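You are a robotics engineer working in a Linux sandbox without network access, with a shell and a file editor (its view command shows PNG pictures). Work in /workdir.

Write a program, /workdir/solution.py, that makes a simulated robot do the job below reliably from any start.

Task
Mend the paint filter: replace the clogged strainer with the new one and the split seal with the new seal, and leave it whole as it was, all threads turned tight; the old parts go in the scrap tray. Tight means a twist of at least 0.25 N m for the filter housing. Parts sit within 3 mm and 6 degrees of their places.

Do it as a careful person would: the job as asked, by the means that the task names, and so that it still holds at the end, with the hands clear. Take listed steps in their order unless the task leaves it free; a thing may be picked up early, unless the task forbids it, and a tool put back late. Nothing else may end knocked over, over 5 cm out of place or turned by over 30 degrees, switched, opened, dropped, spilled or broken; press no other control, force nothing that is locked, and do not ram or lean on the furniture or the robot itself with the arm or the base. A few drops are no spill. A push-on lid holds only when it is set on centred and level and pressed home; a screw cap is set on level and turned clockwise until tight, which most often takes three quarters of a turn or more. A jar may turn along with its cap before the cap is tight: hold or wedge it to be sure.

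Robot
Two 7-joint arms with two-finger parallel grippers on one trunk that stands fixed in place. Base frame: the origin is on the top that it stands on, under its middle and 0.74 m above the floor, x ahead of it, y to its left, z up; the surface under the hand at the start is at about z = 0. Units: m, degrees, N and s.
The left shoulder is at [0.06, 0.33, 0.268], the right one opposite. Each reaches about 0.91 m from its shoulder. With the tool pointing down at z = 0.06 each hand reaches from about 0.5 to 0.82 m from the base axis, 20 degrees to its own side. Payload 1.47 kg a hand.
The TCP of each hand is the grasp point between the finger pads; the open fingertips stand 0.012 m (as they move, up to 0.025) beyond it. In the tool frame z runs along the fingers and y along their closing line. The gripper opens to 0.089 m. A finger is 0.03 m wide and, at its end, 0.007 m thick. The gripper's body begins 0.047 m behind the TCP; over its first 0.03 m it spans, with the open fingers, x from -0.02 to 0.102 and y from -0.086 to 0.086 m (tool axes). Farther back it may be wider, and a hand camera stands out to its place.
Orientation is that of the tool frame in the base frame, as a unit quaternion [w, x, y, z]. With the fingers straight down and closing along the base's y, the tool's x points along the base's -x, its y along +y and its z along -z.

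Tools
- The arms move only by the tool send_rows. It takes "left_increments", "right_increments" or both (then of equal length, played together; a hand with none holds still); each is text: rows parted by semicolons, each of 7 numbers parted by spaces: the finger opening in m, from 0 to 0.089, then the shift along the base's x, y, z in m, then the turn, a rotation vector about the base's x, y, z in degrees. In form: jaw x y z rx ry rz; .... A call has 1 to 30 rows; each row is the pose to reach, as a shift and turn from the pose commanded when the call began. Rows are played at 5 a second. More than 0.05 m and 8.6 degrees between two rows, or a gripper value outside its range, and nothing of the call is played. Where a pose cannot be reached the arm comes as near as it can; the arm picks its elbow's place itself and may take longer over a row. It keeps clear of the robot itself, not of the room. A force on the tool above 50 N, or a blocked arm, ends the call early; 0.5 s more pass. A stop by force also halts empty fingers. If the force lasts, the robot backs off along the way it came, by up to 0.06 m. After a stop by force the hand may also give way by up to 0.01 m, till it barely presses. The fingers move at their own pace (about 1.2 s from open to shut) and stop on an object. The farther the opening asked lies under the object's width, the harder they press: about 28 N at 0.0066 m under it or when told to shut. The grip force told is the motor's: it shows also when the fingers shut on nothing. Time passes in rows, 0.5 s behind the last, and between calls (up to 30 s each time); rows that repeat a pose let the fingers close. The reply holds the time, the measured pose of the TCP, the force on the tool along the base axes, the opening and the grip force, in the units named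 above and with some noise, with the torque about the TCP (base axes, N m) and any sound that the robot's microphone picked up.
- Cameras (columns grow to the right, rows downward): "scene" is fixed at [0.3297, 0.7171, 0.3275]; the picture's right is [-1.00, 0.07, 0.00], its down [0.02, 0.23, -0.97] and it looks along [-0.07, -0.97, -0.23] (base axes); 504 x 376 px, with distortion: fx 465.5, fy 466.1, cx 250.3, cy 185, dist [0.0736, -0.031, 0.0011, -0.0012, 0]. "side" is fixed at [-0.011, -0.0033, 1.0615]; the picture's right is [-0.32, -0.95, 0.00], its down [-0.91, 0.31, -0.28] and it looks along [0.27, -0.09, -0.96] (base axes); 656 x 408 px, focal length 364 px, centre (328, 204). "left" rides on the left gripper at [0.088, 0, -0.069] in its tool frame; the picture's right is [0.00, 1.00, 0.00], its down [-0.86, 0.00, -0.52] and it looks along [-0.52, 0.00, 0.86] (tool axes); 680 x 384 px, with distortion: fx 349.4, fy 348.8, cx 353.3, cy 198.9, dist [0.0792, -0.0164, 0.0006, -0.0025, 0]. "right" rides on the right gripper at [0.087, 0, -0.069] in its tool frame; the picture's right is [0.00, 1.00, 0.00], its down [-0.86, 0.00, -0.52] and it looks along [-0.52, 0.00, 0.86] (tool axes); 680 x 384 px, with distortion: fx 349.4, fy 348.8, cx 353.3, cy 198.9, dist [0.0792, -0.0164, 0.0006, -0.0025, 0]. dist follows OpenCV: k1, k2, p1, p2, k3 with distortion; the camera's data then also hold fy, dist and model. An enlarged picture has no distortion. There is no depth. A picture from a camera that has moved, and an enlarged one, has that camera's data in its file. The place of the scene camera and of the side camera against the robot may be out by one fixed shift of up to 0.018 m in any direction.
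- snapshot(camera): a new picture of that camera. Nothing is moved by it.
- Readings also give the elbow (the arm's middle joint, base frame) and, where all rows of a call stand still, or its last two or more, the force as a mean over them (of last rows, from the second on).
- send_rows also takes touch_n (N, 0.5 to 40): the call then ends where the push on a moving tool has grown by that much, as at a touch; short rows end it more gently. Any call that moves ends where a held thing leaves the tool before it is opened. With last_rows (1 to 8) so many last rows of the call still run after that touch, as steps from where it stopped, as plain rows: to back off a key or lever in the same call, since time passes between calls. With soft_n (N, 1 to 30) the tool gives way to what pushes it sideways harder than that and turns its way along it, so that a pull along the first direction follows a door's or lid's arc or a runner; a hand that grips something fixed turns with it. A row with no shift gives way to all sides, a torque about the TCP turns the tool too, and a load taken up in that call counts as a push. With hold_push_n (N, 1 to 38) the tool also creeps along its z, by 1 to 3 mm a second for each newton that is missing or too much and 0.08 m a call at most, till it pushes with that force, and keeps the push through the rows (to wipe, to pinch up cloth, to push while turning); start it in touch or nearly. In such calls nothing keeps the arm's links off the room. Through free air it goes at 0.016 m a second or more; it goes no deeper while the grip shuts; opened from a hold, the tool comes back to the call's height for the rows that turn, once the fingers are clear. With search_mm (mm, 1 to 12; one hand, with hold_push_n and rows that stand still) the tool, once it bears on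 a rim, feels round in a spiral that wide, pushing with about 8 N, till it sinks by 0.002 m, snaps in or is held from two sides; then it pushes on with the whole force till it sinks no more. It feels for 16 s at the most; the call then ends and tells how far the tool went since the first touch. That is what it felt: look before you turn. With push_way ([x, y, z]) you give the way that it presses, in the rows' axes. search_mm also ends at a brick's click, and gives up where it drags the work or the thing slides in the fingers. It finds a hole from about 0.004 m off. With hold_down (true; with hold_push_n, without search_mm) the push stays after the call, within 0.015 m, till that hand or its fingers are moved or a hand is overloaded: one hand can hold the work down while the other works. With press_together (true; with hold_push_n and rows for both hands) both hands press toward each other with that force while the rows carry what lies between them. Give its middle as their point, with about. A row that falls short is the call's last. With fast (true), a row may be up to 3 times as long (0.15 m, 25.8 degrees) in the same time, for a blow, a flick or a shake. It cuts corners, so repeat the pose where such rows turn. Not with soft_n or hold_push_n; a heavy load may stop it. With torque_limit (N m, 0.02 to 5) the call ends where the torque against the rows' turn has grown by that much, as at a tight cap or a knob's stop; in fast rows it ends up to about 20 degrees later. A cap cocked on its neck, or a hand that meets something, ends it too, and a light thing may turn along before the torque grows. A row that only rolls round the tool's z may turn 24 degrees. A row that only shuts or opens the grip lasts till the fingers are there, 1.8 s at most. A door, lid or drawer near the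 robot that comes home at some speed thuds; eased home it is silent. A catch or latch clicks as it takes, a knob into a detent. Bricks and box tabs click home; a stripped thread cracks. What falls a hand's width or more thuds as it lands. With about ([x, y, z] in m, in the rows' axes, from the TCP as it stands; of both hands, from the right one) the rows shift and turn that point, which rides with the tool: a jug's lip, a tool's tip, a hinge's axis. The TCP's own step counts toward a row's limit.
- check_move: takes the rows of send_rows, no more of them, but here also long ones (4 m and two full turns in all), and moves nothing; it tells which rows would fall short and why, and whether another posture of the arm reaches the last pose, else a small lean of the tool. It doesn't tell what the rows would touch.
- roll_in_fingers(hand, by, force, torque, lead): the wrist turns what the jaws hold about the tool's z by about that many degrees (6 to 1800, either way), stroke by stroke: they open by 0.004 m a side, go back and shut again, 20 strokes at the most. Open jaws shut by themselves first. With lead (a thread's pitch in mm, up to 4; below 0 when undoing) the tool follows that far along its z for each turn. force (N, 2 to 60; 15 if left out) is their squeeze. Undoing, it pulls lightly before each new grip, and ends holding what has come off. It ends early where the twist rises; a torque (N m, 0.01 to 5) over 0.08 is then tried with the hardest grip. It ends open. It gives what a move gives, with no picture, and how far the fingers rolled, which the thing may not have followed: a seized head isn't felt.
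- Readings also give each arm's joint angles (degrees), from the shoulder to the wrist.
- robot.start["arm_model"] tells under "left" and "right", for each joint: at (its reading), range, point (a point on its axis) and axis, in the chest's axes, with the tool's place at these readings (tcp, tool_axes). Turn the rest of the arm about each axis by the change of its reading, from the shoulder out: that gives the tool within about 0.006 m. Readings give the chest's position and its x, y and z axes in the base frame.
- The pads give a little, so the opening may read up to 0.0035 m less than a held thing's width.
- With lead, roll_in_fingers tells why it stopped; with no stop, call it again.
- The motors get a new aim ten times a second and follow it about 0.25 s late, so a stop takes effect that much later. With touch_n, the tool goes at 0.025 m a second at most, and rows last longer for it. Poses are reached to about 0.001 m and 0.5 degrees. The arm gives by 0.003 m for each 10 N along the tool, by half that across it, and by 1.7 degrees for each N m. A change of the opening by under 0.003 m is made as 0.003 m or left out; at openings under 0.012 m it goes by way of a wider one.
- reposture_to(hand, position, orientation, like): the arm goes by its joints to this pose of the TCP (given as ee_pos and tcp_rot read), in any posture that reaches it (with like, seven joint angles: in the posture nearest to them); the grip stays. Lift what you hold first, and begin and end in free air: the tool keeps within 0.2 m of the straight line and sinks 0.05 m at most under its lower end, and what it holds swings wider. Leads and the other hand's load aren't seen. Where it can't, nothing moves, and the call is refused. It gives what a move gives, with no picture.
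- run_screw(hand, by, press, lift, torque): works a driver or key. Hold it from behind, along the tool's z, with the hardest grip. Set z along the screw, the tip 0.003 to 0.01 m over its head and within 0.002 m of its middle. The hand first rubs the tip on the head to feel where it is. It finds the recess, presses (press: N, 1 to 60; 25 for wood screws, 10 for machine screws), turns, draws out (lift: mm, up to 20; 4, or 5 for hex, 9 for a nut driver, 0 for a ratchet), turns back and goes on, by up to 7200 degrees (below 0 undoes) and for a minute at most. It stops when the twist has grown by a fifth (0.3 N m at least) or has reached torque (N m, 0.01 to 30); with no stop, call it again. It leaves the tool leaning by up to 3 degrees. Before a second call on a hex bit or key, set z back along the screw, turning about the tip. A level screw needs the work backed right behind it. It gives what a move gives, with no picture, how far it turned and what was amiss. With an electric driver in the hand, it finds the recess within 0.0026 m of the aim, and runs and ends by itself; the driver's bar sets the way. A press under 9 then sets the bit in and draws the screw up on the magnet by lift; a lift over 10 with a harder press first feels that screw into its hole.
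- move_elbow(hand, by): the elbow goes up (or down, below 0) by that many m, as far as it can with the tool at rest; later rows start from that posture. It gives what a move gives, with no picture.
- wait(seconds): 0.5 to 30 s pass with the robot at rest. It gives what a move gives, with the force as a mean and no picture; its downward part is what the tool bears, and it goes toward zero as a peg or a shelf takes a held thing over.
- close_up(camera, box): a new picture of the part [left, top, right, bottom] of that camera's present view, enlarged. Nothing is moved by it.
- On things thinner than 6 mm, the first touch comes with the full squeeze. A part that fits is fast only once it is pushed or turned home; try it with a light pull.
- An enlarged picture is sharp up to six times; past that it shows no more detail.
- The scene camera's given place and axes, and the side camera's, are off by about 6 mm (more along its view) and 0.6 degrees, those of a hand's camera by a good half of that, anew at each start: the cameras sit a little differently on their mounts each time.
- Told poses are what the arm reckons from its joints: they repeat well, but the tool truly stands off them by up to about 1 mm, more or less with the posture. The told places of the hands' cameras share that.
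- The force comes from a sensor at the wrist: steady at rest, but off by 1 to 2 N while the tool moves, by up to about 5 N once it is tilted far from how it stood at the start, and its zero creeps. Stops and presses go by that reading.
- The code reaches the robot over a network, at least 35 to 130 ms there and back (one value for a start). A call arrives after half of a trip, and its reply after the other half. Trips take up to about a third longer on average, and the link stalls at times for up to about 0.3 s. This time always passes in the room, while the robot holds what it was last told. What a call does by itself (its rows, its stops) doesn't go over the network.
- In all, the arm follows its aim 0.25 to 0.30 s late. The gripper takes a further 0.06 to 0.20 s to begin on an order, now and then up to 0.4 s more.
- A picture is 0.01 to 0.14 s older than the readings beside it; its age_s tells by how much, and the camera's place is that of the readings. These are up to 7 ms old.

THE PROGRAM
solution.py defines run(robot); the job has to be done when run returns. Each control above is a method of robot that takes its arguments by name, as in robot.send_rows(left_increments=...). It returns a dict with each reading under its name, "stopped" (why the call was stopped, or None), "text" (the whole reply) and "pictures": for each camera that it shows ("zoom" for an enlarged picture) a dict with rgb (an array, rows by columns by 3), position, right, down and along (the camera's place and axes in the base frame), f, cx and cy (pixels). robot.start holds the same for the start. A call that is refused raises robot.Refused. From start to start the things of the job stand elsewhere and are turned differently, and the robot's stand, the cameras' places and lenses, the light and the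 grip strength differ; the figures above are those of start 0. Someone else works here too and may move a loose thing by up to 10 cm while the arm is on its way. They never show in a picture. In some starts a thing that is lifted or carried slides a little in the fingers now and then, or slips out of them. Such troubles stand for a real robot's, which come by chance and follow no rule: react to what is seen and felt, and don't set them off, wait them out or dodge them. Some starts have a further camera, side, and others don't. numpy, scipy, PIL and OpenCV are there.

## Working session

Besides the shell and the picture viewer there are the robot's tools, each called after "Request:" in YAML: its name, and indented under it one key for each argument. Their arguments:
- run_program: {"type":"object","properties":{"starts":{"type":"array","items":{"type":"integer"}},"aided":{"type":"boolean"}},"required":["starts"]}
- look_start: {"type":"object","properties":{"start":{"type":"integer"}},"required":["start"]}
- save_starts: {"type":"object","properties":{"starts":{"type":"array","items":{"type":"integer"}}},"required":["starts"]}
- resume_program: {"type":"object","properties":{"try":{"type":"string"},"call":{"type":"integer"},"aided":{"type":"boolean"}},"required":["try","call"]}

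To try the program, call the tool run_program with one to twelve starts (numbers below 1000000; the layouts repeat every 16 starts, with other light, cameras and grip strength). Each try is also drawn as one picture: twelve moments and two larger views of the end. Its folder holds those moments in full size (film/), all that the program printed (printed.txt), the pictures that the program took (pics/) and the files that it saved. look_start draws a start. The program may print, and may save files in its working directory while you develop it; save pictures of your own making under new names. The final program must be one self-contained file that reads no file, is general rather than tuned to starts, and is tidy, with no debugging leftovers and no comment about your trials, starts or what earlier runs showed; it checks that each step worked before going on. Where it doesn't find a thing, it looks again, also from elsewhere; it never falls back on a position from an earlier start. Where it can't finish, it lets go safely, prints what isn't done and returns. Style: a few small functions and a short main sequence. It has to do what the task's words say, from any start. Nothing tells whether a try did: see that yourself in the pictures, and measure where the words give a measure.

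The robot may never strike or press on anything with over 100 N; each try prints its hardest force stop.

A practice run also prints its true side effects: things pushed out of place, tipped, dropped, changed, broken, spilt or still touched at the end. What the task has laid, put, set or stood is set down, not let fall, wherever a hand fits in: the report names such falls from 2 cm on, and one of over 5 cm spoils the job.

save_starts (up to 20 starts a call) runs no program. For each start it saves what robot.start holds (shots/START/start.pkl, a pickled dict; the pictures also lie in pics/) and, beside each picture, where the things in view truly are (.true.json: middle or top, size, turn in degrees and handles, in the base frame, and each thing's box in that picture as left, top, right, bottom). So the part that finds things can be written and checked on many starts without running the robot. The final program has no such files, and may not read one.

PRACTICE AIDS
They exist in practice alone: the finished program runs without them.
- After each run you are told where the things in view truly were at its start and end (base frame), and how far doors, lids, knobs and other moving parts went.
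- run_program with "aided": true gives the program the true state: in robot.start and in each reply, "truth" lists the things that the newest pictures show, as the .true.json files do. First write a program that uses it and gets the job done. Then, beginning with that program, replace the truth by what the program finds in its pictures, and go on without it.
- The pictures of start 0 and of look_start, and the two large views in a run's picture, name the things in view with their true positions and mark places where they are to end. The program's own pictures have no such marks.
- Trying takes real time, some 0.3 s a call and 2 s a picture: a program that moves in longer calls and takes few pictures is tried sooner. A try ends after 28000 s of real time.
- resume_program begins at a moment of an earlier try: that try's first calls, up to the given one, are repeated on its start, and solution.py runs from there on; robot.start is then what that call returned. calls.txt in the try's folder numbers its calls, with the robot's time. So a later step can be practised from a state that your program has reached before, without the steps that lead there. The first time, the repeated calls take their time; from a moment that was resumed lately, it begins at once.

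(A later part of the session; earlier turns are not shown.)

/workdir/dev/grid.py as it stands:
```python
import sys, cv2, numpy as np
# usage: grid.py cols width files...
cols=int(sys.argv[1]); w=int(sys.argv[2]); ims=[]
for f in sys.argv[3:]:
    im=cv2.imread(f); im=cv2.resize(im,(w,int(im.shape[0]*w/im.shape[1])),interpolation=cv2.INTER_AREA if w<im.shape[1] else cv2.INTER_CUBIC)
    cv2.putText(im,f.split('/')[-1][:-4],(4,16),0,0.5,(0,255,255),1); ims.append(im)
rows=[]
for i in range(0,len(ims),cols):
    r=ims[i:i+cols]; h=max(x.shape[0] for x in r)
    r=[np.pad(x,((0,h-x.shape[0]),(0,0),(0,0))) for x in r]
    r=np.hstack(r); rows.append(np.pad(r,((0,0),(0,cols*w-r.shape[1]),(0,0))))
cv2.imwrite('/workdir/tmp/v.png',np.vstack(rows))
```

View /workdir/tmp/v.png

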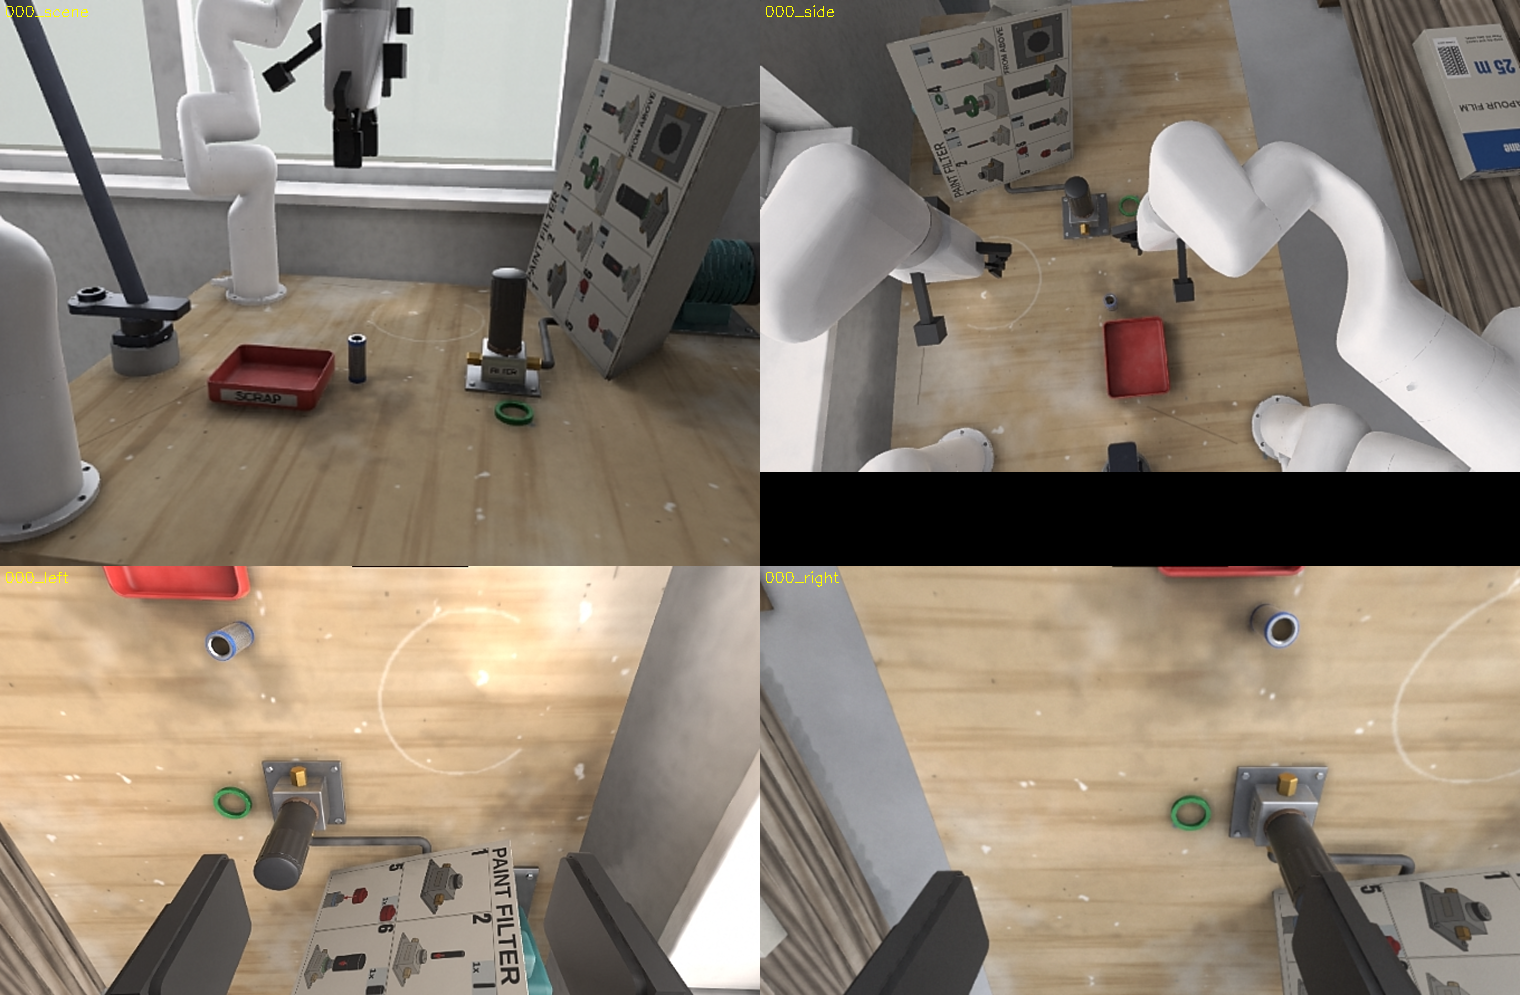

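```bash
cd /workdir; cat > dev/wrap.py <<'E'


# ---- development wrapper ----
import pickle as _pickle, time as _time, builtins as _b
class _Spy:
    def __init__(s, robot):
        s._r = robot; s.start = robot.start; s.Refused = robot.Refused; s.n = 0; s.f = open('log.txt', 'w'); s.truth = {}
        s.keep('start', robot.start)
    def keep(s, name, r):
        if 'truth' in r:
            t = r['truth']; t = t['things'] if isinstance(t, dict) else t
            s.truth.update({th['name']: th for th in t if 'centre' in th})
        if r.get('pictures'):
            q = dict(r); q['pictures'] = {k: {a: b for a, b in v.items() if a != 'rgb'} | {'png': cv2.imencode('.png', v['rgb'][..., ::-1])[1]} for k, v in r['pictures'].items()}
            _pickle.dump(q, open(f'v{s.n:03d}.pkl', 'wb'))
    def __getattr__(s, name):
        def call(**k):
            s.n += 1
            a = {x: (y.split(';')[-1].strip() + f' /{y.count(";") + 1}' if x.endswith('increments') else y) for x, y in k.items()}
            try: r = getattr(s._r, name)(**k)
            except s.Refused as e:
                s.f.write(f'#{s.n} {name} {a} REFUSED {e}\n'); s.f.flush(); raise
            h = k.get('hand') or ('right' if 'right_increments' in k or k.get('camera') == 'right' else 'left')
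            extra = ' | '.join(l for l in r['text'].split('\n') if not l.startswith(('left_', 'right_', 'chest', 'clock', 'stops so', 'left joints', 'right joints')))
            if name == 'snapshot': s.f.write(f'#{s.n} snap {k["camera"]}\n')
            elif h + '_ee_pos' in r:
                s.f.write(f"#{s.n} t={r['clock']} {name} {list(a.values())} p={r[h+'_ee_pos']} F={r[h+'_contact_force']} Tz={r[h+'_torque'][2]} gap={r[h+'_finger_gap']} g={r[h+'_grip_force']} q={[round(v) for v in r[h+'_joint angles']]} {extra}\n")
            else: s.f.write(f'#{s.n} {name} {a} {extra}\n')
            s.f.flush(); s.keep(name, r)
            return r
        return call
_run = run
def run(robot):
    global SPY
    SPY = _Spy(robot)
    def both(*a):
        _b.print(*a); SPY.f.write('>> ' + ' '.join(map(str, a)) + '\n'); SPY.f.flush()
    globals()['print'] = both
    _run(SPY)
def dbg(*a):
    SPY.f.write('.. ' + ' '.join(str(np.round(x, 4)) if isinstance(x, (np.ndarray, float, np.floating)) else str(x) for x in a) + '\n'); SPY.f.flush()
E
cat > dev/collect.py <<'E'
import cv2
import numpy as np
from scipy.spatial.transform import Rotation

def pointing_down(heading):
    return Rotation.from_euler("z", heading + 180, degrees=True) * Rotation.from_quat([0, 1, 0, 0])
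def wrap(a): return (a + 180) % 360 - 180

class Hand:
    def __init__(self, robot, side):
        self.robot, self.side, self.reply = robot, side, robot.start
        self.base = np.array(robot.start["arm_model"][side]["point"][0][:2])
        self.jaw = 0.089
        self.aim = self.position
        self.heading = self.bearing(self.aim) + wrap(self.measured_heading() - self.bearing(self.aim))
    def read(self, n): return np.array(self.reply[f"{self.side}_{n}"])
    @property
    def position(self): return self.read("ee_pos")
    def measured_heading(self):
        x = Rotation.from_quat(self.read("tcp_rot"), scalar_first=True).apply([1, 0, 0])
        return np.degrees(np.arctan2(x[1], x[0]))
    def bearing(self, p): return np.degrees(np.arctan2(p[1] - self.base[1], p[0] - self.base[0]))
    def go(self, p, twist):
        p = np.array(p, float); heading = self.bearing(p) + twist
        parts = int(np.ceil(max(abs(heading - self.heading) / 170, 1e-3)))
        d, t = (p - self.aim) / parts, (heading - self.heading) / parts
        for _ in range(parts):
            n = int(np.ceil(max(np.linalg.norm(d) / 0.04, abs(t) / 8, 1)))
            rows = [[self.jaw, *(d * min(1, (i + 1) / n)), 0, 0, t * min(1, (i + 1) / n)] for i in range(n + 2)]
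            self.reply = self.robot.send_rows(**{f"{self.side}_increments": ";".join(" ".join(f"{v:.5f}" for v in r) for r in rows)})
        self.aim, self.heading = p, heading
    def twist(self): return self.heading - self.bearing(self.aim)
    def ring(self, p, twists):
        for t in sorted(twists, reverse=bool(self.twist() > 0)):
            self.go(p, t); self.robot.snapshot(camera=self.side)

def run(robot):
    L, R = Hand(robot, "left"), Hand(robot, "right")
    for h in sorted([L, R], key=lambda h: h.aim[1] * np.sign(h.base[1])):
        h.go([*h.aim[:2], 0.42], h.twist())
        h.ring([0.45, 0.24 * np.sign(h.base[1]), 0.42], [-135, -45, 45, 135])
    T = {k: np.array(v['centre']) for k, v in robot.truth.items()}
    a = np.radians(-65 if T['filter housing'][1] < -0.1 or T['new strainer'][1] < -0.1 else -30)
    R.go([0.06 + 0.4 * np.cos(a), -0.33 + 0.4 * np.sin(a), 0.42], 0)
    L.ring([*T['filter housing'][:2], 0.32], [-135, -45, 45, 135])
    for n in ('new seal', 'new strainer'):
        L.go([*T[n][:2], 0.28], L.twist())
        L.ring([*T[n][:2], 0.22], [-90, 90])
        L.go([*T[n][:2], 0.28], L.twist())
E
cat dev/collect.py dev/wrap.py > solution.py
```

```text
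(no output)
```

Request:
run_program:
  starts: [0,1,2,3,4,5,6,7]
  aided: true

```text
start 0: the program ran to its end; ended at 67 s after 42 calls; force stops 0; side effects: none; picture: runs/011_start0/film.png
truly, at the start (base frame, m): new seal middle [0.158, -0.12, 0.005], turned -99.0 degrees; new strainer middle [0.338, -0.218, 0.035], turned -60.0 degrees; filter housing middle [0.25, -0.22, 0.117], turned -90.0 degrees; split seal middle [0.25, -0.22, 0.056], turned -90.0 degrees; scrap tray top [0.16, 0.12, 0.004], turned -90.0 degrees; leaflet middle [0.538, 0.039, 0.133], turned -93.0 degrees; scrap tray middle [0.16, 0.12, 0.018], turned -90.0 degrees
truly, at the end (base frame, m): new seal middle [0.158, -0.12, 0.005], turned -99.0 degrees; new strainer middle [0.338, -0.218, 0.035], turned -60.0 degrees; filter housing middle [0.25, -0.22, 0.117], turned -90.0 degrees; split seal middle [0.25, -0.22, 0.056], turned -90.0 degrees; scrap tray top [0.16, 0.12, 0.004], turned -90.0 degrees; leaflet middle [0.538, 0.039, 0.133], turned -93.0 degrees

start 1: the program ran to its end; ended at 69 s after 41 calls; force stops 0; side effects: none; picture: runs/011_start1/film.png
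truly, at the start (base frame, m): new seal middle [0.585, -0.059, 0.005], turned 26.0 degrees; new strainer middle [0.349, 0.003, 0.035], turned -29.0 degrees; filter housing middle [0.57, 0.05, 0.117], turned 0.0 degrees; split seal middle [0.57, 0.05, 0.056], turned 0.0 degrees; scrap tray top [0.23, -0.04, 0.004], turned 0.0 degrees; scrap tray middle [0.23, -0.04, 0.018], turned 0.0 degrees
truly, at the end (base frame, m): new seal middle [0.585, -0.059, 0.005], turned 26.0 degrees; new strainer middle [0.349, 0.003, 0.035], turned -29.0 degrees; filter housing middle [0.57, 0.05, 0.117], turned 0.0 degrees; split seal middle [0.57, 0.05, 0.056], turned 0.0 degrees; scrap tray top [0.23, -0.04, 0.004], turned 0.0 degrees; scrap tray middle [0.23, -0.04, 0.018], turned 0.0 degrees; leaflet middle [0.721, 0.194, 0.235], turned -36.0 degrees

start 2: the program ran to its end; ended at 69 s after 41 calls; force stops 1, the hardest at 61 N; side effects: none; picture: runs/011_start2/film.png
truly, at the start (base frame, m): new seal middle [0.456, 0.297, 0.005], turned 96.0 degrees; new strainer middle [0.476, 0.183, 0.035], turned -28.0 degrees; filter housing middle [0.375, 0.092, 0.117], turned -135.0 degrees; split seal middle [0.375, 0.092, 0.056], turned -135.0 degrees; scrap tray top [0.551, 0.396, 0.004], turned -135.0 degrees; scrap tray middle [0.551, 0.396, 0.018], turned -135.0 degrees
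truly, at the end (base frame, m): new seal middle [0.456, 0.297, 0.005], turned 96.0 degrees; new strainer middle [0.476, 0.183, 0.035], turned -28.0 degrees; filter housing middle [0.375, 0.092, 0.117], turned -135.0 degrees; split seal middle [0.375, 0.092, 0.056], turned -135.0 degrees; scrap tray top [0.551, 0.396, 0.004], turned -135.0 degrees; leaflet middle [0.701, 0.088, 0.133], turned -127.0 degrees; scrap tray middle [0.551, 0.396, 0.018], turned -135.0 degrees

start 3: the program ran to its end; ended at 75 s after 42 calls; force stops 0; side effects: none; picture: runs/011_start3/film.png
truly, at the start (base frame, m): new seal middle [0.283, -0.075, 0.005], turned -53.0 degrees; new strainer middle [0.157, -0.093, 0.035], turned -43.0 degrees; filter housing middle [0.25, -0.22, 0.117], turned -90.0 degrees; split seal middle [0.25, -0.22, 0.056], turned -90.0 degrees; scrap tray top [0.16, 0.12, 0.004], turned -90.0 degrees; leaflet middle [0.496, -0.028, 0.133], turned -89.0 degrees
truly, at the end (base frame, m): new seal middle [0.283, -0.075, 0.005], turned -53.0 degrees; new strainer middle [0.157, -0.093, 0.035], turned -43.0 degrees; filter housing middle [0.25, -0.22, 0.117], turned -90.0 degrees; split seal middle [0.25, -0.22, 0.056], turned -90.0 degrees; scrap tray top [0.16, 0.12, 0.004], turned -90.0 degrees; scrap tray middle [0.16, 0.12, 0.018], turned -90.0 degrees; leaflet middle [0.496, -0.028, 0.133], turned -89.0 degrees

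start 4: the program ran to its end; ended at 61 s after 41 calls; force stops 1, the hardest at 83 N; side effects: none; picture: runs/011_start4/film.png
truly, at the start (base frame, m): new seal middle [0.514, 0.173, 0.005], turned 148.0 degrees; new strainer middle [0.415, 0.195, 0.035], turned 124.0 degrees; filter housing middle [0.375, 0.092, 0.117], turned -135.0 degrees; split seal middle [0.375, 0.092, 0.056], turned -135.0 degrees; scrap tray top [0.38, 0.379, 0.004], turned -35.0 degrees; scrap tray middle [0.38, 0.379, 0.018], turned -35.0 degrees; leaflet middle [0.715, 0.08, 0.133], turned -120.0 degrees
truly, at the end (base frame, m): new seal middle [0.514, 0.173, 0.005], turned 148.0 degrees; new strainer middle [0.415, 0.195, 0.035], turned 124.0 degrees; filter housing middle [0.375, 0.092, 0.117], turned -135.0 degrees; split seal middle [0.375, 0.092, 0.056], turned -135.0 degrees; scrap tray top [0.38, 0.379, 0.004], turned -35.0 degrees; scrap tray middle [0.38, 0.379, 0.018], turned -35.0 degrees; leaflet middle [0.715, 0.08, 0.133], turned -120.0 degrees

start 5: the program ran to its end; ended at 71 s after 41 calls; force stops 1, the hardest at 69 N; side effects: none; picture: runs/011_start5/film.png
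truly, at the start (base frame, m): new seal middle [0.282, 0.211, 0.005], turned -27.0 degrees; new strainer middle [0.528, 0.148, 0.035], turned -92.0 degrees; filter housing middle [0.375, 0.092, 0.117], turned -135.0 degrees; split seal middle [0.375, 0.092, 0.056], turned -135.0 degrees; scrap tray top [0.424, 0.398, 0.004], turned -25.0 degrees; scrap tray middle [0.424, 0.398, 0.018], turned -25.0 degrees
truly, at the end (base frame, m): new seal middle [0.282, 0.211, 0.005], turned -27.0 degrees; new strainer middle [0.528, 0.148, 0.035], turned -92.0 degrees; filter housing middle [0.375, 0.092, 0.117], turned -135.0 degrees; split seal middle [0.375, 0.092, 0.056], turned -135.0 degrees; scrap tray top [0.424, 0.398, 0.004], turned -25.0 degrees; leaflet middle [0.645, 0.071, 0.133], turned -134.0 degrees; scrap tray middle [0.424, 0.398, 0.018], turned -25.0 degrees

start 6: the program ran to its end; ended at 69 s after 42 calls; force stops 0; side effects: none; picture: runs/011_start6/film.png
truly, at the start (base frame, m): new seal middle [0.166, -0.197, 0.005], turned -152.0 degrees; new strainer middle [0.362, -0.073, 0.035], turned -121.0 degrees; filter housing middle [0.25, -0.22, 0.117], turned -90.0 degrees; split seal middle [0.25, -0.22, 0.056], turned -90.0 degrees; scrap tray top [0.16, 0.12, 0.004], turned -90.0 degrees; leaflet middle [0.533, -0.11, 0.133], turned -81.0 degrees; scrap tray middle [0.16, 0.12, 0.018], turned -90.0 degrees
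truly, at the end (base frame, m): new seal middle [0.166, -0.197, 0.005], turned -152.0 degrees; new strainer middle [0.362, -0.073, 0.035], turned -121.0 degrees; filter housing middle [0.25, -0.22, 0.117], turned -90.0 degrees; split seal middle [0.25, -0.22, 0.056], turned -90.0 degrees; scrap tray top [0.16, 0.12, 0.004], turned -90.0 degrees; leaflet middle [0.533, -0.11, 0.133], turned -81.0 degrees

start 7: the program ran to its end; ended at 66 s after 41 calls; force stops 1, the hardest at 63 N; side effects: none; picture: runs/011_start7/film.png
truly, at the start (base frame, m): new seal middle [0.37, 0.21, 0.005], turned -18.0 degrees; new strainer middle [0.466, 0.002, 0.035], turned 56.0 degrees; filter housing middle [0.375, 0.092, 0.117], turned -135.0 degrees; split seal middle [0.375, 0.092, 0.056], turned -135.0 degrees; scrap tray top [0.551, 0.396, 0.004], turned -135.0 degrees; scrap tray middle [0.551, 0.396, 0.018], turned -135.0 degrees
truly, at the end (base frame, m): new seal middle [0.37, 0.21, 0.005], turned -18.0 degrees; new strainer middle [0.466, 0.002, 0.035], turned 56.0 degrees; filter housing middle [0.375, 0.092, 0.117], turned -135.0 degrees; split seal middle [0.375, 0.092, 0.056], turned -135.0 degrees; scrap tray top [0.551, 0.396, 0.004], turned -135.0 degrees; leaflet middle [0.722, 0.12, 0.133], turned -135.0 degrees
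```

```bash
cd /workdir/runs; for i in 2 4 5 7; do grep -B2 -E "stopped|reach" 011_start$i/log.txt | grep -v snap | cut -c1-330; echo; done; grep -c . 011_start1/log.txt; grep -h -E "stopped|reach" 011_start{0,1,3,6}/log.txt | cut -c1-400
```

```text
#17 t=29.0 send_rows ['0.08900 0.00000 0.00000 0.00000 0.00000 0.00000 -90.00000 /14'] p=[0.4503, 0.2397, 0.4203] F=[0.2, -0.1, -0.1] Tz=0.0 gap=0.0889 g=0.1 q=[-1, -13, 12, 99, 3, 94, -137] 
#19 t=31.6 send_rows ['0.08900 -0.04359 -0.29000 0.00000 0.00000 0.00000 92.00538 /14'] p=[0.4112, -0.4317, 0.415] F=[0.1, 0.2, -0.8] Tz=0.01 gap=0.0889 g=0.0 q=[-4, -22, -8, 108, -4, 91, 44] stopped in row 10 (right hand): the force on the tool passed its limit at 61 N (the readings are from after the stop); the commanded pose 

#11 t=18.2 send_rows ['0.08900 0.12650 -0.09100 0.00000 0.00000 0.00000 -57.99462 /10'] p=[0.45, 0.2394, 0.4203] F=[0.1, 0.4, -0.1] Tz=0.0 gap=0.0889 g=0.0 q=[128, -64, -47, 92, -55, 126, -175] 
#13 t=19.5 send_rows ['0.08900 0.00000 0.00000 0.00000 0.00000 0.00000 -90.00000 /14'] p=[0.4501, 0.2394, 0.4202] F=[-0.3, 0.0, 0.2] Tz=0.0 gap=0.0889 g=0.0 q=[156, -83, -25, 89, -78, 155, -175] left hand out of reach, approached as far as the arm can: row 3 (row 3: joint 7 at its end (1 is at the shoulder); short by 0.0 m and 8
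#15 t=20.5 send_rows ['0.08900 0.00000 0.00000 0.00000 0.00000 0.00000 -90.00000 /14'] p=[0.45, 0.2396, 0.4202] F=[-0.2, 0.3, 0.4] Tz=0.0 gap=0.0889 g=0.1 q=[156, -83, -25, 88, -78, 155, -175] left hand out of reach, approached as far as the arm can: row 1 (row 1: joint 7 at its end (1 is at the shoulder); short by 0.0 m and 7.0
#17 t=21.4 send_rows ['0.08900 0.00000 0.00000 0.00000 0.00000 0.00000 -90.00000 /14'] p=[0.4501, 0.2396, 0.4202] F=[0.1, 0.1, -0.1] Tz=0.0 gap=0.0889 g=0.1 q=[156, -83, -25, 89, -78, 155, -175] left hand out of reach, approached as far as the arm can: row 1 (row 1: joint 7 at its end (1 is at the shoulder); short by 0.0 m and 7
#19 t=24.1 send_rows ['0.08900 -0.04359 -0.29000 0.00000 0.00000 0.00000 92.00538 /14'] p=[0.4104, -0.4374, 0.412] F=[-0.9, -2.2, -1.4] Tz=-0.07 gap=0.0889 g=0.1 q=[-4, -24, -8, 111, -7, 88, 43] stopped in row 10 (right hand): the force on the tool passed its limit at 83 N (the readings are from after the stop); the commanded po

#17 t=29.7 send_rows ['0.08900 0.00000 0.00000 0.00000 0.00000 0.00000 -90.00000 /14'] p=[0.45, 0.24, 0.4201] F=[0.1, 0.0, -0.2] Tz=-0.01 gap=0.0888 g=0.0 q=[-10, -13, 19, 98, 5, 94, -139] 
#19 t=32.4 send_rows ['0.08900 -0.04359 -0.29000 0.00000 0.00000 0.00000 92.00538 /14'] p=[0.4109, -0.4313, 0.4149] F=[-0.9, 0.1, -1.3] Tz=0.02 gap=0.0888 g=0.1 q=[4, -22, -14, 108, -7, 91, 47] stopped in row 10 (right hand): the force on the tool passed its limit at 69 N (the readings are from after the stop); the commanded pos

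#17 t=27.4 send_rows ['0.08900 0.00000 0.00000 0.00000 0.00000 0.00000 90.00000 /14'] p=[0.45, 0.2398, 0.4198] F=[0.0, 0.0, 0.4] Tz=-0.01 gap=0.0889 g=0.1 q=[16, -12, -2, 98, 0, 94, 135] 
#19 t=29.9 send_rows ['0.08900 -0.04359 -0.29000 0.00000 0.00000 0.00000 92.00538 /14'] p=[0.411, -0.4316, 0.4154] F=[0.2, 0.1, -0.7] Tz=0.01 gap=0.0889 g=0.1 q=[-4, -22, -8, 108, -5, 92, 45] stopped in row 10 (right hand): the force on the tool passed its limit at 63 N (the readings are from after the stop); the commanded pose 

41
#27 t=48.9 send_rows ['0.08900 0.00000 0.00000 0.00000 0.00000 0.00000 -90.00000 /14'] p=[0.2498, -0.2198, 0.3199] F=[0.0, -0.3, 0.0] Tz=0.0 gap=0.0887 g=0.0 q=[27, 40, 73, 72, -38, 94, -41] left hand out of reach, approached as far as the arm can: row 3 (row 3: the arm would meet the other arm; short by 0.0 m and 5.0 degrees)
#29 t=49.7 send_rows ['0.08900 -0.09200 0.10000 -0.04000 0.00000 0.00000 -6.77179 /6'] p=[0.2498, -0.2197, 0.3201] F=[-0.1, -0.3, 0.0] Tz=0.01 gap=0.0887 g=0.1 q=[27, 40, 73, 72, -38, 94, -41] left hand out of reach, approached as far as the arm can: row 1 (row 1: the arm would meet the other arm; short by 0.035 m and 2.0 degrees)
#32 t=53.1 send_rows ['0.08900 0.00000 0.00000 0.00000 0.00000 0.00000 90.00000 /14'] p=[0.2499, -0.2196, 0.2594] F=[-0.1, -0.2, 0.1] Tz=0.0 gap=0.0887 g=0.0 q=[26, 36, 64, 82, -32, 82, 11] left hand out of reach, approached as far as the arm can: row 2 (row 2: the arm would meet the other arm; short by 0.0 m and 6.0 degrees)
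#33 t=53.9 send_rows ['0.08900 0.00000 0.00000 0.00000 0.00000 0.00000 90.00000 /14'] p=[0.2499, -0.2197, 0.2596] F=[-0.2, -0.1, 0.0] Tz=-0.01 gap=0.0887 g=0.1 q=[26, 36, 64, 82, -32, 82, 11] left hand out of reach, approached as far as the arm can: row 1 (row 1: the arm would meet the other arm; short by 0.0 m and 7.0 degrees)
#36 t=56.6 send_rows ['0.08900 0.18000 -0.09800 0.00000 0.00000 0.00000 14.61273 /8'] p=[0.3297, -0.2626, 0.3187] F=[-0.3, -0.1, -0.4] Tz=0.01 gap=0.0887 g=0.0 q=[56, 55, 47, 24, -39, 108, 2] left hand out of reach, approached as far as the arm can: row 3 (row 3: the arm is stretched; short by 0.012 m and 1.0 degrees)
#27 t=49.8 send_rows ['0.08900 0.00000 0.00000 0.00000 0.00000 0.00000 -90.00000 /14'] p=[0.2501, -0.2204, 0.32] F=[0.3, -0.1, -0.3] Tz=0.0 gap=0.0887 g=0.0 q=[25, 46, 81, 71, -45, 97, -43] left hand out of reach, approached as far as the arm can: row 4 (row 4: the arm would meet the other arm; short by 0.0 m and 8.0 degrees)
#27 t=50.0 send_rows ['0.08900 0.00000 0.00000 0.00000 0.00000 0.00000 -90.00000 /14'] p=[0.25, -0.2198, 0.3198] F=[0.1, 0.1, 0.2] Tz=-0.01 gap=0.0887 g=0.0 q=[27, 40, 73, 71, -38, 94, -43] left hand out of reach, approached as far as the arm can: row 3 (row 3: the arm would meet the other arm; short by 0.0 m and 4.0 degrees)
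#29 t=51.0 send_rows ['0.08900 -0.08400 0.02300 -0.04000 0.00000 0.00000 -7.68506 /5'] p=[0.2501, -0.2197, 0.3197] F=[0.1, 0.0, 0.0] Tz=-0.01 gap=0.0887 g=0.0 q=[27, 40, 73, 71, -38, 94, -43] left hand out of reach, approached as far as the arm can: row 1 (row 1: the arm would meet the other arm; short by 0.032 m and 3.0 degrees)
#32 t=54.3 send_rows ['0.08900 0.00000 0.00000 0.00000 0.00000 0.00000 90.00000 /14'] p=[0.2502, -0.2198, 0.2598] F=[0.2, 0.1, 0.0] Tz=0.0 gap=0.0887 g=0.0 q=[26, 36, 64, 82, -32, 82, 8] left hand out of reach, approached as far as the arm can: row 2 (row 2: the arm would meet the other arm; short by 0.0 m and 7.0 degrees)
#33 t=55.2 send_rows ['0.08900 0.00000 0.00000 0.00000 0.00000 0.00000 90.00000 /14'] p=[0.2503, -0.2198, 0.2599] F=[0.1, 0.0, -0.1] Tz=0.0 gap=0.0887 g=0.1 q=[26, 36, 64, 82, -32, 82, 8] left hand out of reach, approached as far as the arm can: row 1 (row 1: the arm would meet the other arm; short by 0.0 m and 7.0 degrees)
```

View /workdir/runs/011_start4/film.png

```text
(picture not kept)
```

```bash
cd /workdir/runs; grep -v snap 011_start0/log.txt | sed -e 's/F=.*q=/q=/' -e 's/0.08900//' | cut -c1-150 | sed -n '1,16p'; ls 011_start0/film; python3 ../dev/grid.py 3 520 011_start0/film/0[5-9]*.png 011_start0/film/10*.png
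```

```text
#1 t=1.7 send_rows [' 0.00000 0.00000 0.09100 0.00000 0.00000 0.00000 /5'] p=[0.3872, -0.0552, 0.4203] q=[46, 9, 4, 74, -1, 97, -130] 
#2 t=4.3 send_rows [' 0.06250 0.29550 0.00000 0.00000 0.00000 32.11997 /10'] p=[0.4494, 0.2399, 0.42] q=[28, -13, -12, 99, -3, 94, -132] 
#4 t=7.8 send_rows [' 0.00000 0.00000 0.00000 0.00000 0.00000 90.00000 /14'] p=[0.4497, 0.2401, 0.4203] q=[18, -12, -4, 98, -1, 94, -44] 
#6 t=11.2 send_rows [' 0.00000 0.00000 0.00000 0.00000 0.00000 90.00000 /14'] p=[0.4496, 0.2402, 0.4197] q=[9, -12, 3, 98, 1, 94, 44] 
#8 t=14.8 send_rows [' 0.00000 0.00000 0.00000 0.00000 0.00000 90.00000 /14'] p=[0.4496, 0.24, 0.4199] q=[0, -13, 11, 99, 3, 94, 133] 
#10 t=16.3 send_rows [' 0.00000 0.00000 0.06930 0.00000 0.00000 0.00000 /4'] p=[0.4352, -0.4996, 0.4198] q=[-71, -14, 39, 96, 9, 95, 148] 
#11 t=18.9 send_rows [' 0.01470 0.25980 0.00000 0.00000 0.00000 57.88003 /10'] p=[0.45, -0.2398, 0.4197] q=[-50, -22, 48, 98, 16, 97, 120] 
#13 t=22.3 send_rows [' 0.00000 0.00000 0.00000 0.00000 0.00000 90.00000 /14'] p=[0.45, -0.2403, 0.4196] q=[-33, -16, 37, 98, 10, 95, 36] 
#15 t=25.8 send_rows [' 0.00000 0.00000 0.00000 0.00000 0.00000 90.00000 /14'] p=[0.4502, -0.2402, 0.4196] q=[-21, -14, 28, 98, 7, 94, -51] 
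#17 t=29.3 send_rows [' 0.00000 0.00000 0.00000 0.00000 0.00000 90.00000 /14'] p=[0.4503, -0.2401, 0.4196] q=[-8, -13, 17, 98, 4, 94, -139] 
#19 t=33.2 send_rows [' -0.11048 -0.22626 0.00000 0.00000 0.00000 -106.49731 /16'] p=[0.3394, -0.4665, 0.4194] q=[-39, -30, 8, 112, 4, 97, -73] 
#20 t=37.0 send_rows [' -0.11048 -0.22626 0.00000 0.00000 0.00000 -106.49731 /16'] p=[0.2288, -0.6924, 0.4195] q=[-66, -12, 1, 98, 0, 94, 0] 
#21 t=40.6 send_rows [' -0.20000 -0.46000 -0.10000 0.00000 0.00000 -57.94768 /15'] p=[0.2498, -0.2201, 0.32] q=[42, 26, 40, 73, -17, 87, 145] 
#23 t=44.1 send_rows [' 0.00000 0.00000 0.00000 0.00000 0.00000 -90.00000 /14'] p=[0.2497, -0.22, 0.3202] q=[34, 31, 55, 72, -25, 89, 59] 
#25 t=47.6 send_rows [' 0.00000 0.00000 0.00000 0.00000 0.00000 -90.00000 /14'] p=[0.2499, -0.2197, 0.3199] q=[28, 38, 69, 72, -35, 92, -25] 
#27 t=48.9 send_rows [' 0.00000 0.00000 0.00000 0.00000 0.00000 -90.00000 /14'] p=[0.2498, -0.2198, 0.3199] q=[27, 40, 73, 72, -38, 94, -41] left hand
00_0s.png
01_8s.png
02_15s.png
03_22s.png
04_29s.png
05_37s.png
06_37s.png
07_44s.png
08_50s.png
09_55s.png
10_62s.png
11_67s.png
```

View /workdir/tmp/v.png

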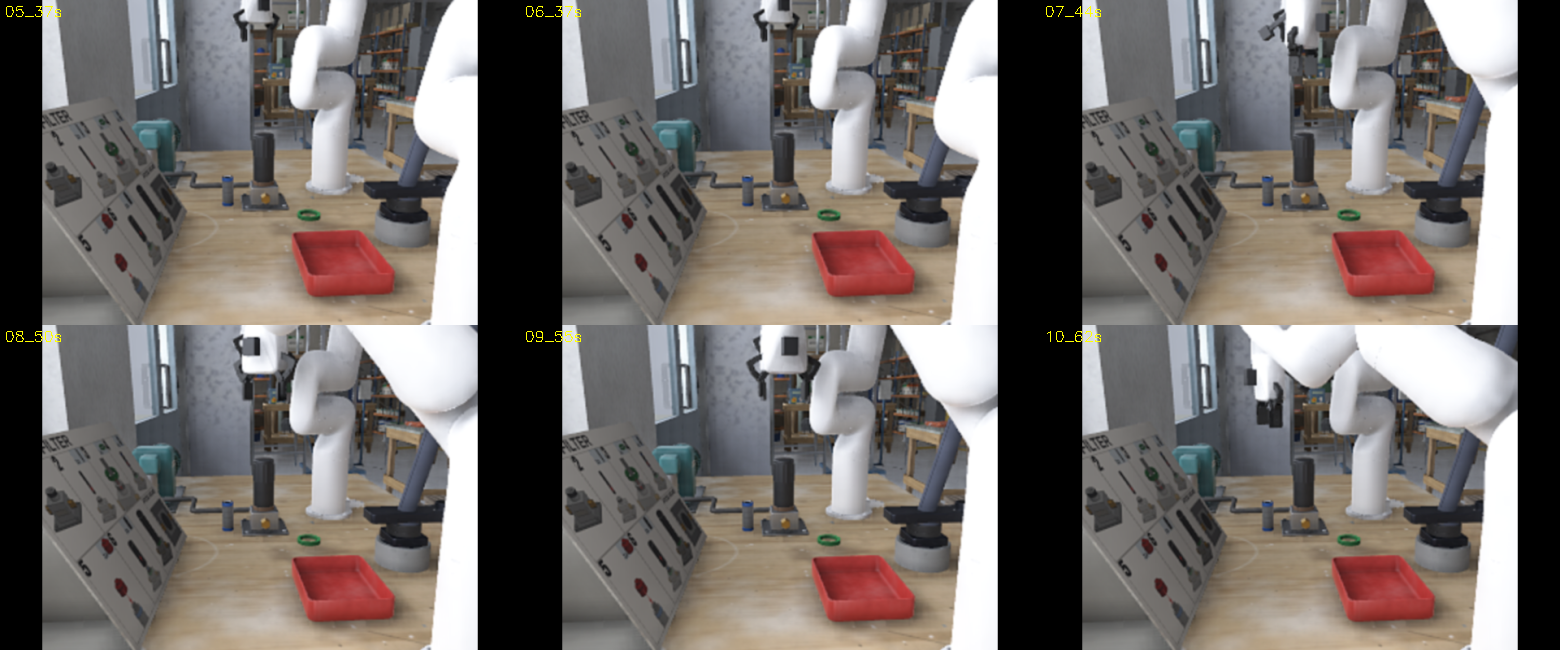

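```bash
cd /workdir; cat > dev/data.py <<'E'
import pickle, glob, cv2, numpy as np
def load(run):
    out=[]
    for f in sorted(glob.glob(f'/workdir/runs/{run}/v*.pkl')):
        r=pickle.load(open(f,'rb')); r['n']=int(f.split('/v')[-1][:-4])
        for p in r['pictures'].values(): p['rgb']=cv2.imdecode(p.pop('png'),1)[...,::-1].copy()
        out.append(r)
    return out
def truth(r):
    t=r.get('truth',[]); t=t['things'] if isinstance(t,dict) else t
    return {th['name']:th for th in t if 'centre' in th}
def sheet(ims, cols, w, path='/workdir/tmp/v.png'):
    ims=[cv2.resize(i if i.ndim==3 else cv2.cvtColor(i,cv2.COLOR_GRAY2RGB),(w,int(i.shape[0]*w/i.shape[1])),interpolation=cv2.INTER_AREA) for i in ims]
    h=max(i.shape[0] for i in ims); ims=[np.pad(i,((0,h-i.shape[0]),(0,0),(0,0))) for i in ims]
    while len(ims)%cols: ims.append(ims[0]*0)
    cv2.imwrite(path,np.vstack([np.hstack(ims[i:i+cols]) for i in range(0,len(ims),cols)])[...,::-1])
E
cat > tmp/t.py <<'E'
import sys; sys.path.insert(0,'dev')
from data import *
ims=[]
for i in range(8):
    R=load(f'011_start{i}')
    for k in (2,7,10):
        ims.append(list(R[k]['pictures'].values())[0]['rgb'])
sheet(ims,4,420)
E
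python3 tmp/t.py
```

```text
(no output)
```

View /workdir/tmp/v.png

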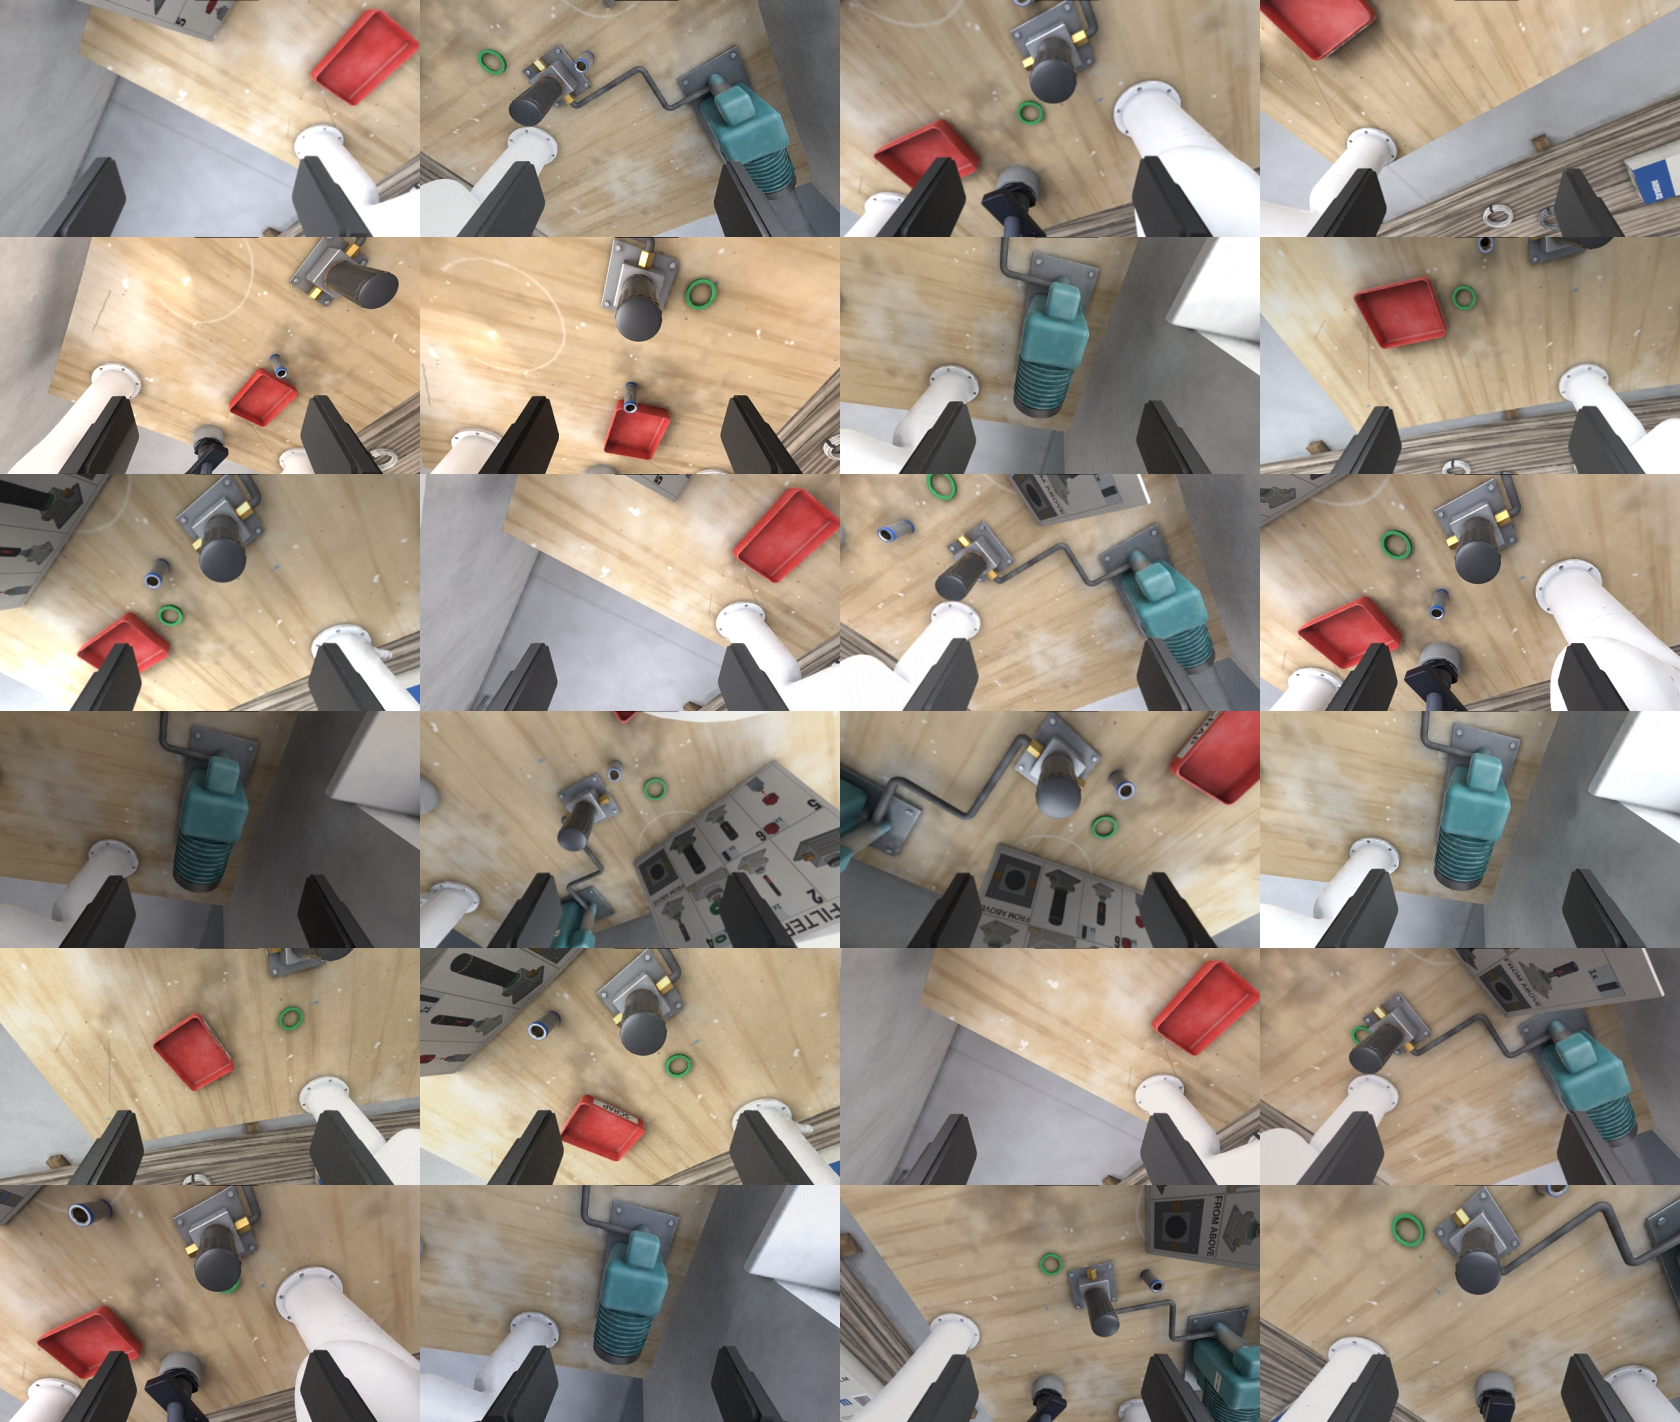

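```bash
cd /workdir; cat > dev/collect.py <<'E'
import cv2
import numpy as np
from scipy import optimize
from scipy.spatial.transform import Rotation

def pointing_down(heading):
    return Rotation.from_euler("z", heading + 180, degrees=True) * Rotation.from_quat([0, 1, 0, 0])
def wrap(a): return (a + 180) % 360 - 180

class Hand:
    def __init__(self, robot, side):
        self.robot, self.side, self.reply = robot, side, robot.start
        self.model = robot.start["arm_model"][side]
        self.base = np.array(self.model["point"][0][:2])
        self.sense = self.model["axis"][0][2]
        self.jaw = 0.089
    def read(self, n): return np.array(self.reply[f"{self.side}_{n}"])
    def bearing(self, p): return np.degrees(np.arctan2(p[1] - self.base[1], p[0] - self.base[0]))
    def tool_pose(self, joints):
        turn, shift = np.eye(3), np.array(self.robot.start["chest position"])
        for axis, point, at, angle in zip(self.model["axis"], self.model["point"], self.model["at"], joints):
            step = cv2.Rodrigues(np.array(axis) / np.linalg.norm(axis) * np.radians(angle - at))[0]
            shift, turn = shift + turn @ (point - step @ point), turn @ step
        return turn @ self.model["tcp"] + shift, Rotation.from_matrix(turn @ np.transpose(self.model["tool_axes"]))
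    def posture(self, p, turn):
        def miss(x):
            at, lie = self.tool_pose(np.insert(x, 2, 0))
            return np.r_[at - p, 0.2 * (lie * turn.inv()).as_rotvec()]
        x = turn.apply([1, 0, 0]); b = self.bearing(p)
        guess = [self.sense * b, 0, 100, 0, 80, -self.sense * wrap(np.degrees(np.arctan2(x[1], x[0])) - b)]
        return np.insert(optimize.least_squares(miss, guess).x, 2, 0)
    def transit(self, p, turn, q=None):
        q = self.posture(np.array(p), turn) if q is None else q
        try: self.reply = self.robot.reposture_to(hand=self.side, position=[float(v) for v in p], orientation=turn.as_quat(scalar_first=True).tolist(), like=[float(v) for v in q])
        except self.robot.Refused: return False
        return not self.reply['stopped']
    def go(self, p, twist): return self.transit(p, pointing_down(self.bearing(p) + twist))
    def lift(self, z):
        d = z - self.read('ee_pos')[2]; n = int(abs(d) / 0.04) + 1
        self.reply = self.robot.send_rows(**{f"{self.side}_increments": ";".join(f"0.089 0 0 {d*(i+1)/n:.5f} 0 0 0" for i in range(n))})
    def twist(self): return -self.sense * self.read("joint angles")[6]
    def ring(self, p, twists):
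        for t in sorted(twists, reverse=bool(self.twist() > 0)):
            if self.go(p, t): self.robot.snapshot(camera=self.side)

def run(robot):
    L, R = Hand(robot, "left"), Hand(robot, "right")
    for h in sorted([L, R], key=lambda h: h.read('ee_pos')[1] * np.sign(h.base[1])):
        h.lift(0.42)
        h.go([0.36, 0.18 * np.sign(h.base[1]), 0.42], 135 * np.sign(h.twist()))
    for h in (L, R):
        h.ring([0.36, 0.18 * np.sign(h.base[1]), 0.42], [-150, -75, 0, 75, 150])
    T = {k: np.array(v['centre']) for k, v in robot.truth.items()}
    a = -60 if np.linalg.norm(T['filter housing'][:2] - R.base) < 0.35 else 0
    q = [70, 0, a - 70, 35, 0, 145, 0]
    R.transit(*R.tool_pose(q), q)
    L.ring([*T['filter housing'][:2], 0.30], [-135, -45, 45, 135])
    for n in ('new seal', 'new strainer'):
        L.go([*T[n][:2], 0.26], L.twist())
        L.ring([*T[n][:2], 0.22], [-90, 90])
        L.lift(0.26)
E
cat dev/collect.py dev/wrap.py > solution.py; python3 - <<'E'
import pickle
exec(open('/workdir/dev/collect.py').read())
class Rb: start=pickle.load(open('/workdir/shots/5/start.pkl','rb'))
for s in ('left','right'):
    h=Hand(Rb,s)
    for q in ([70,0,-70,35,0,145,0],[70,0,-130,35,0,145,0],[70,0,-70,45,0,135,0]):
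        p,r=h.tool_pose(q); print(s,p.round(3),r.as_matrix().round(2)[:,[0,2]].T.tolist())
E
```

```text
left [0.321 0.33  0.639] [[1.0, -0.0, 0.0], [0.0, 0.0, -1.0]]
left [0.191 0.556 0.639] [[0.5, 0.87, 0.0], [-0.0, 0.0, -1.0]]
left [0.376 0.33  0.611] [[1.0, -0.0, 0.0], [0.0, 0.0, -1.0]]
right [ 0.321 -0.33   0.639] [[1.0, -0.0, 0.0], [0.0, 0.0, -1.0]]
right [ 0.19  -0.557  0.639] [[0.5, -0.87, -0.0], [-0.0, -0.0, -1.0]]
right [ 0.376 -0.33   0.611] [[1.0, -0.0, 0.0], [0.0, 0.0, -1.0]]
```

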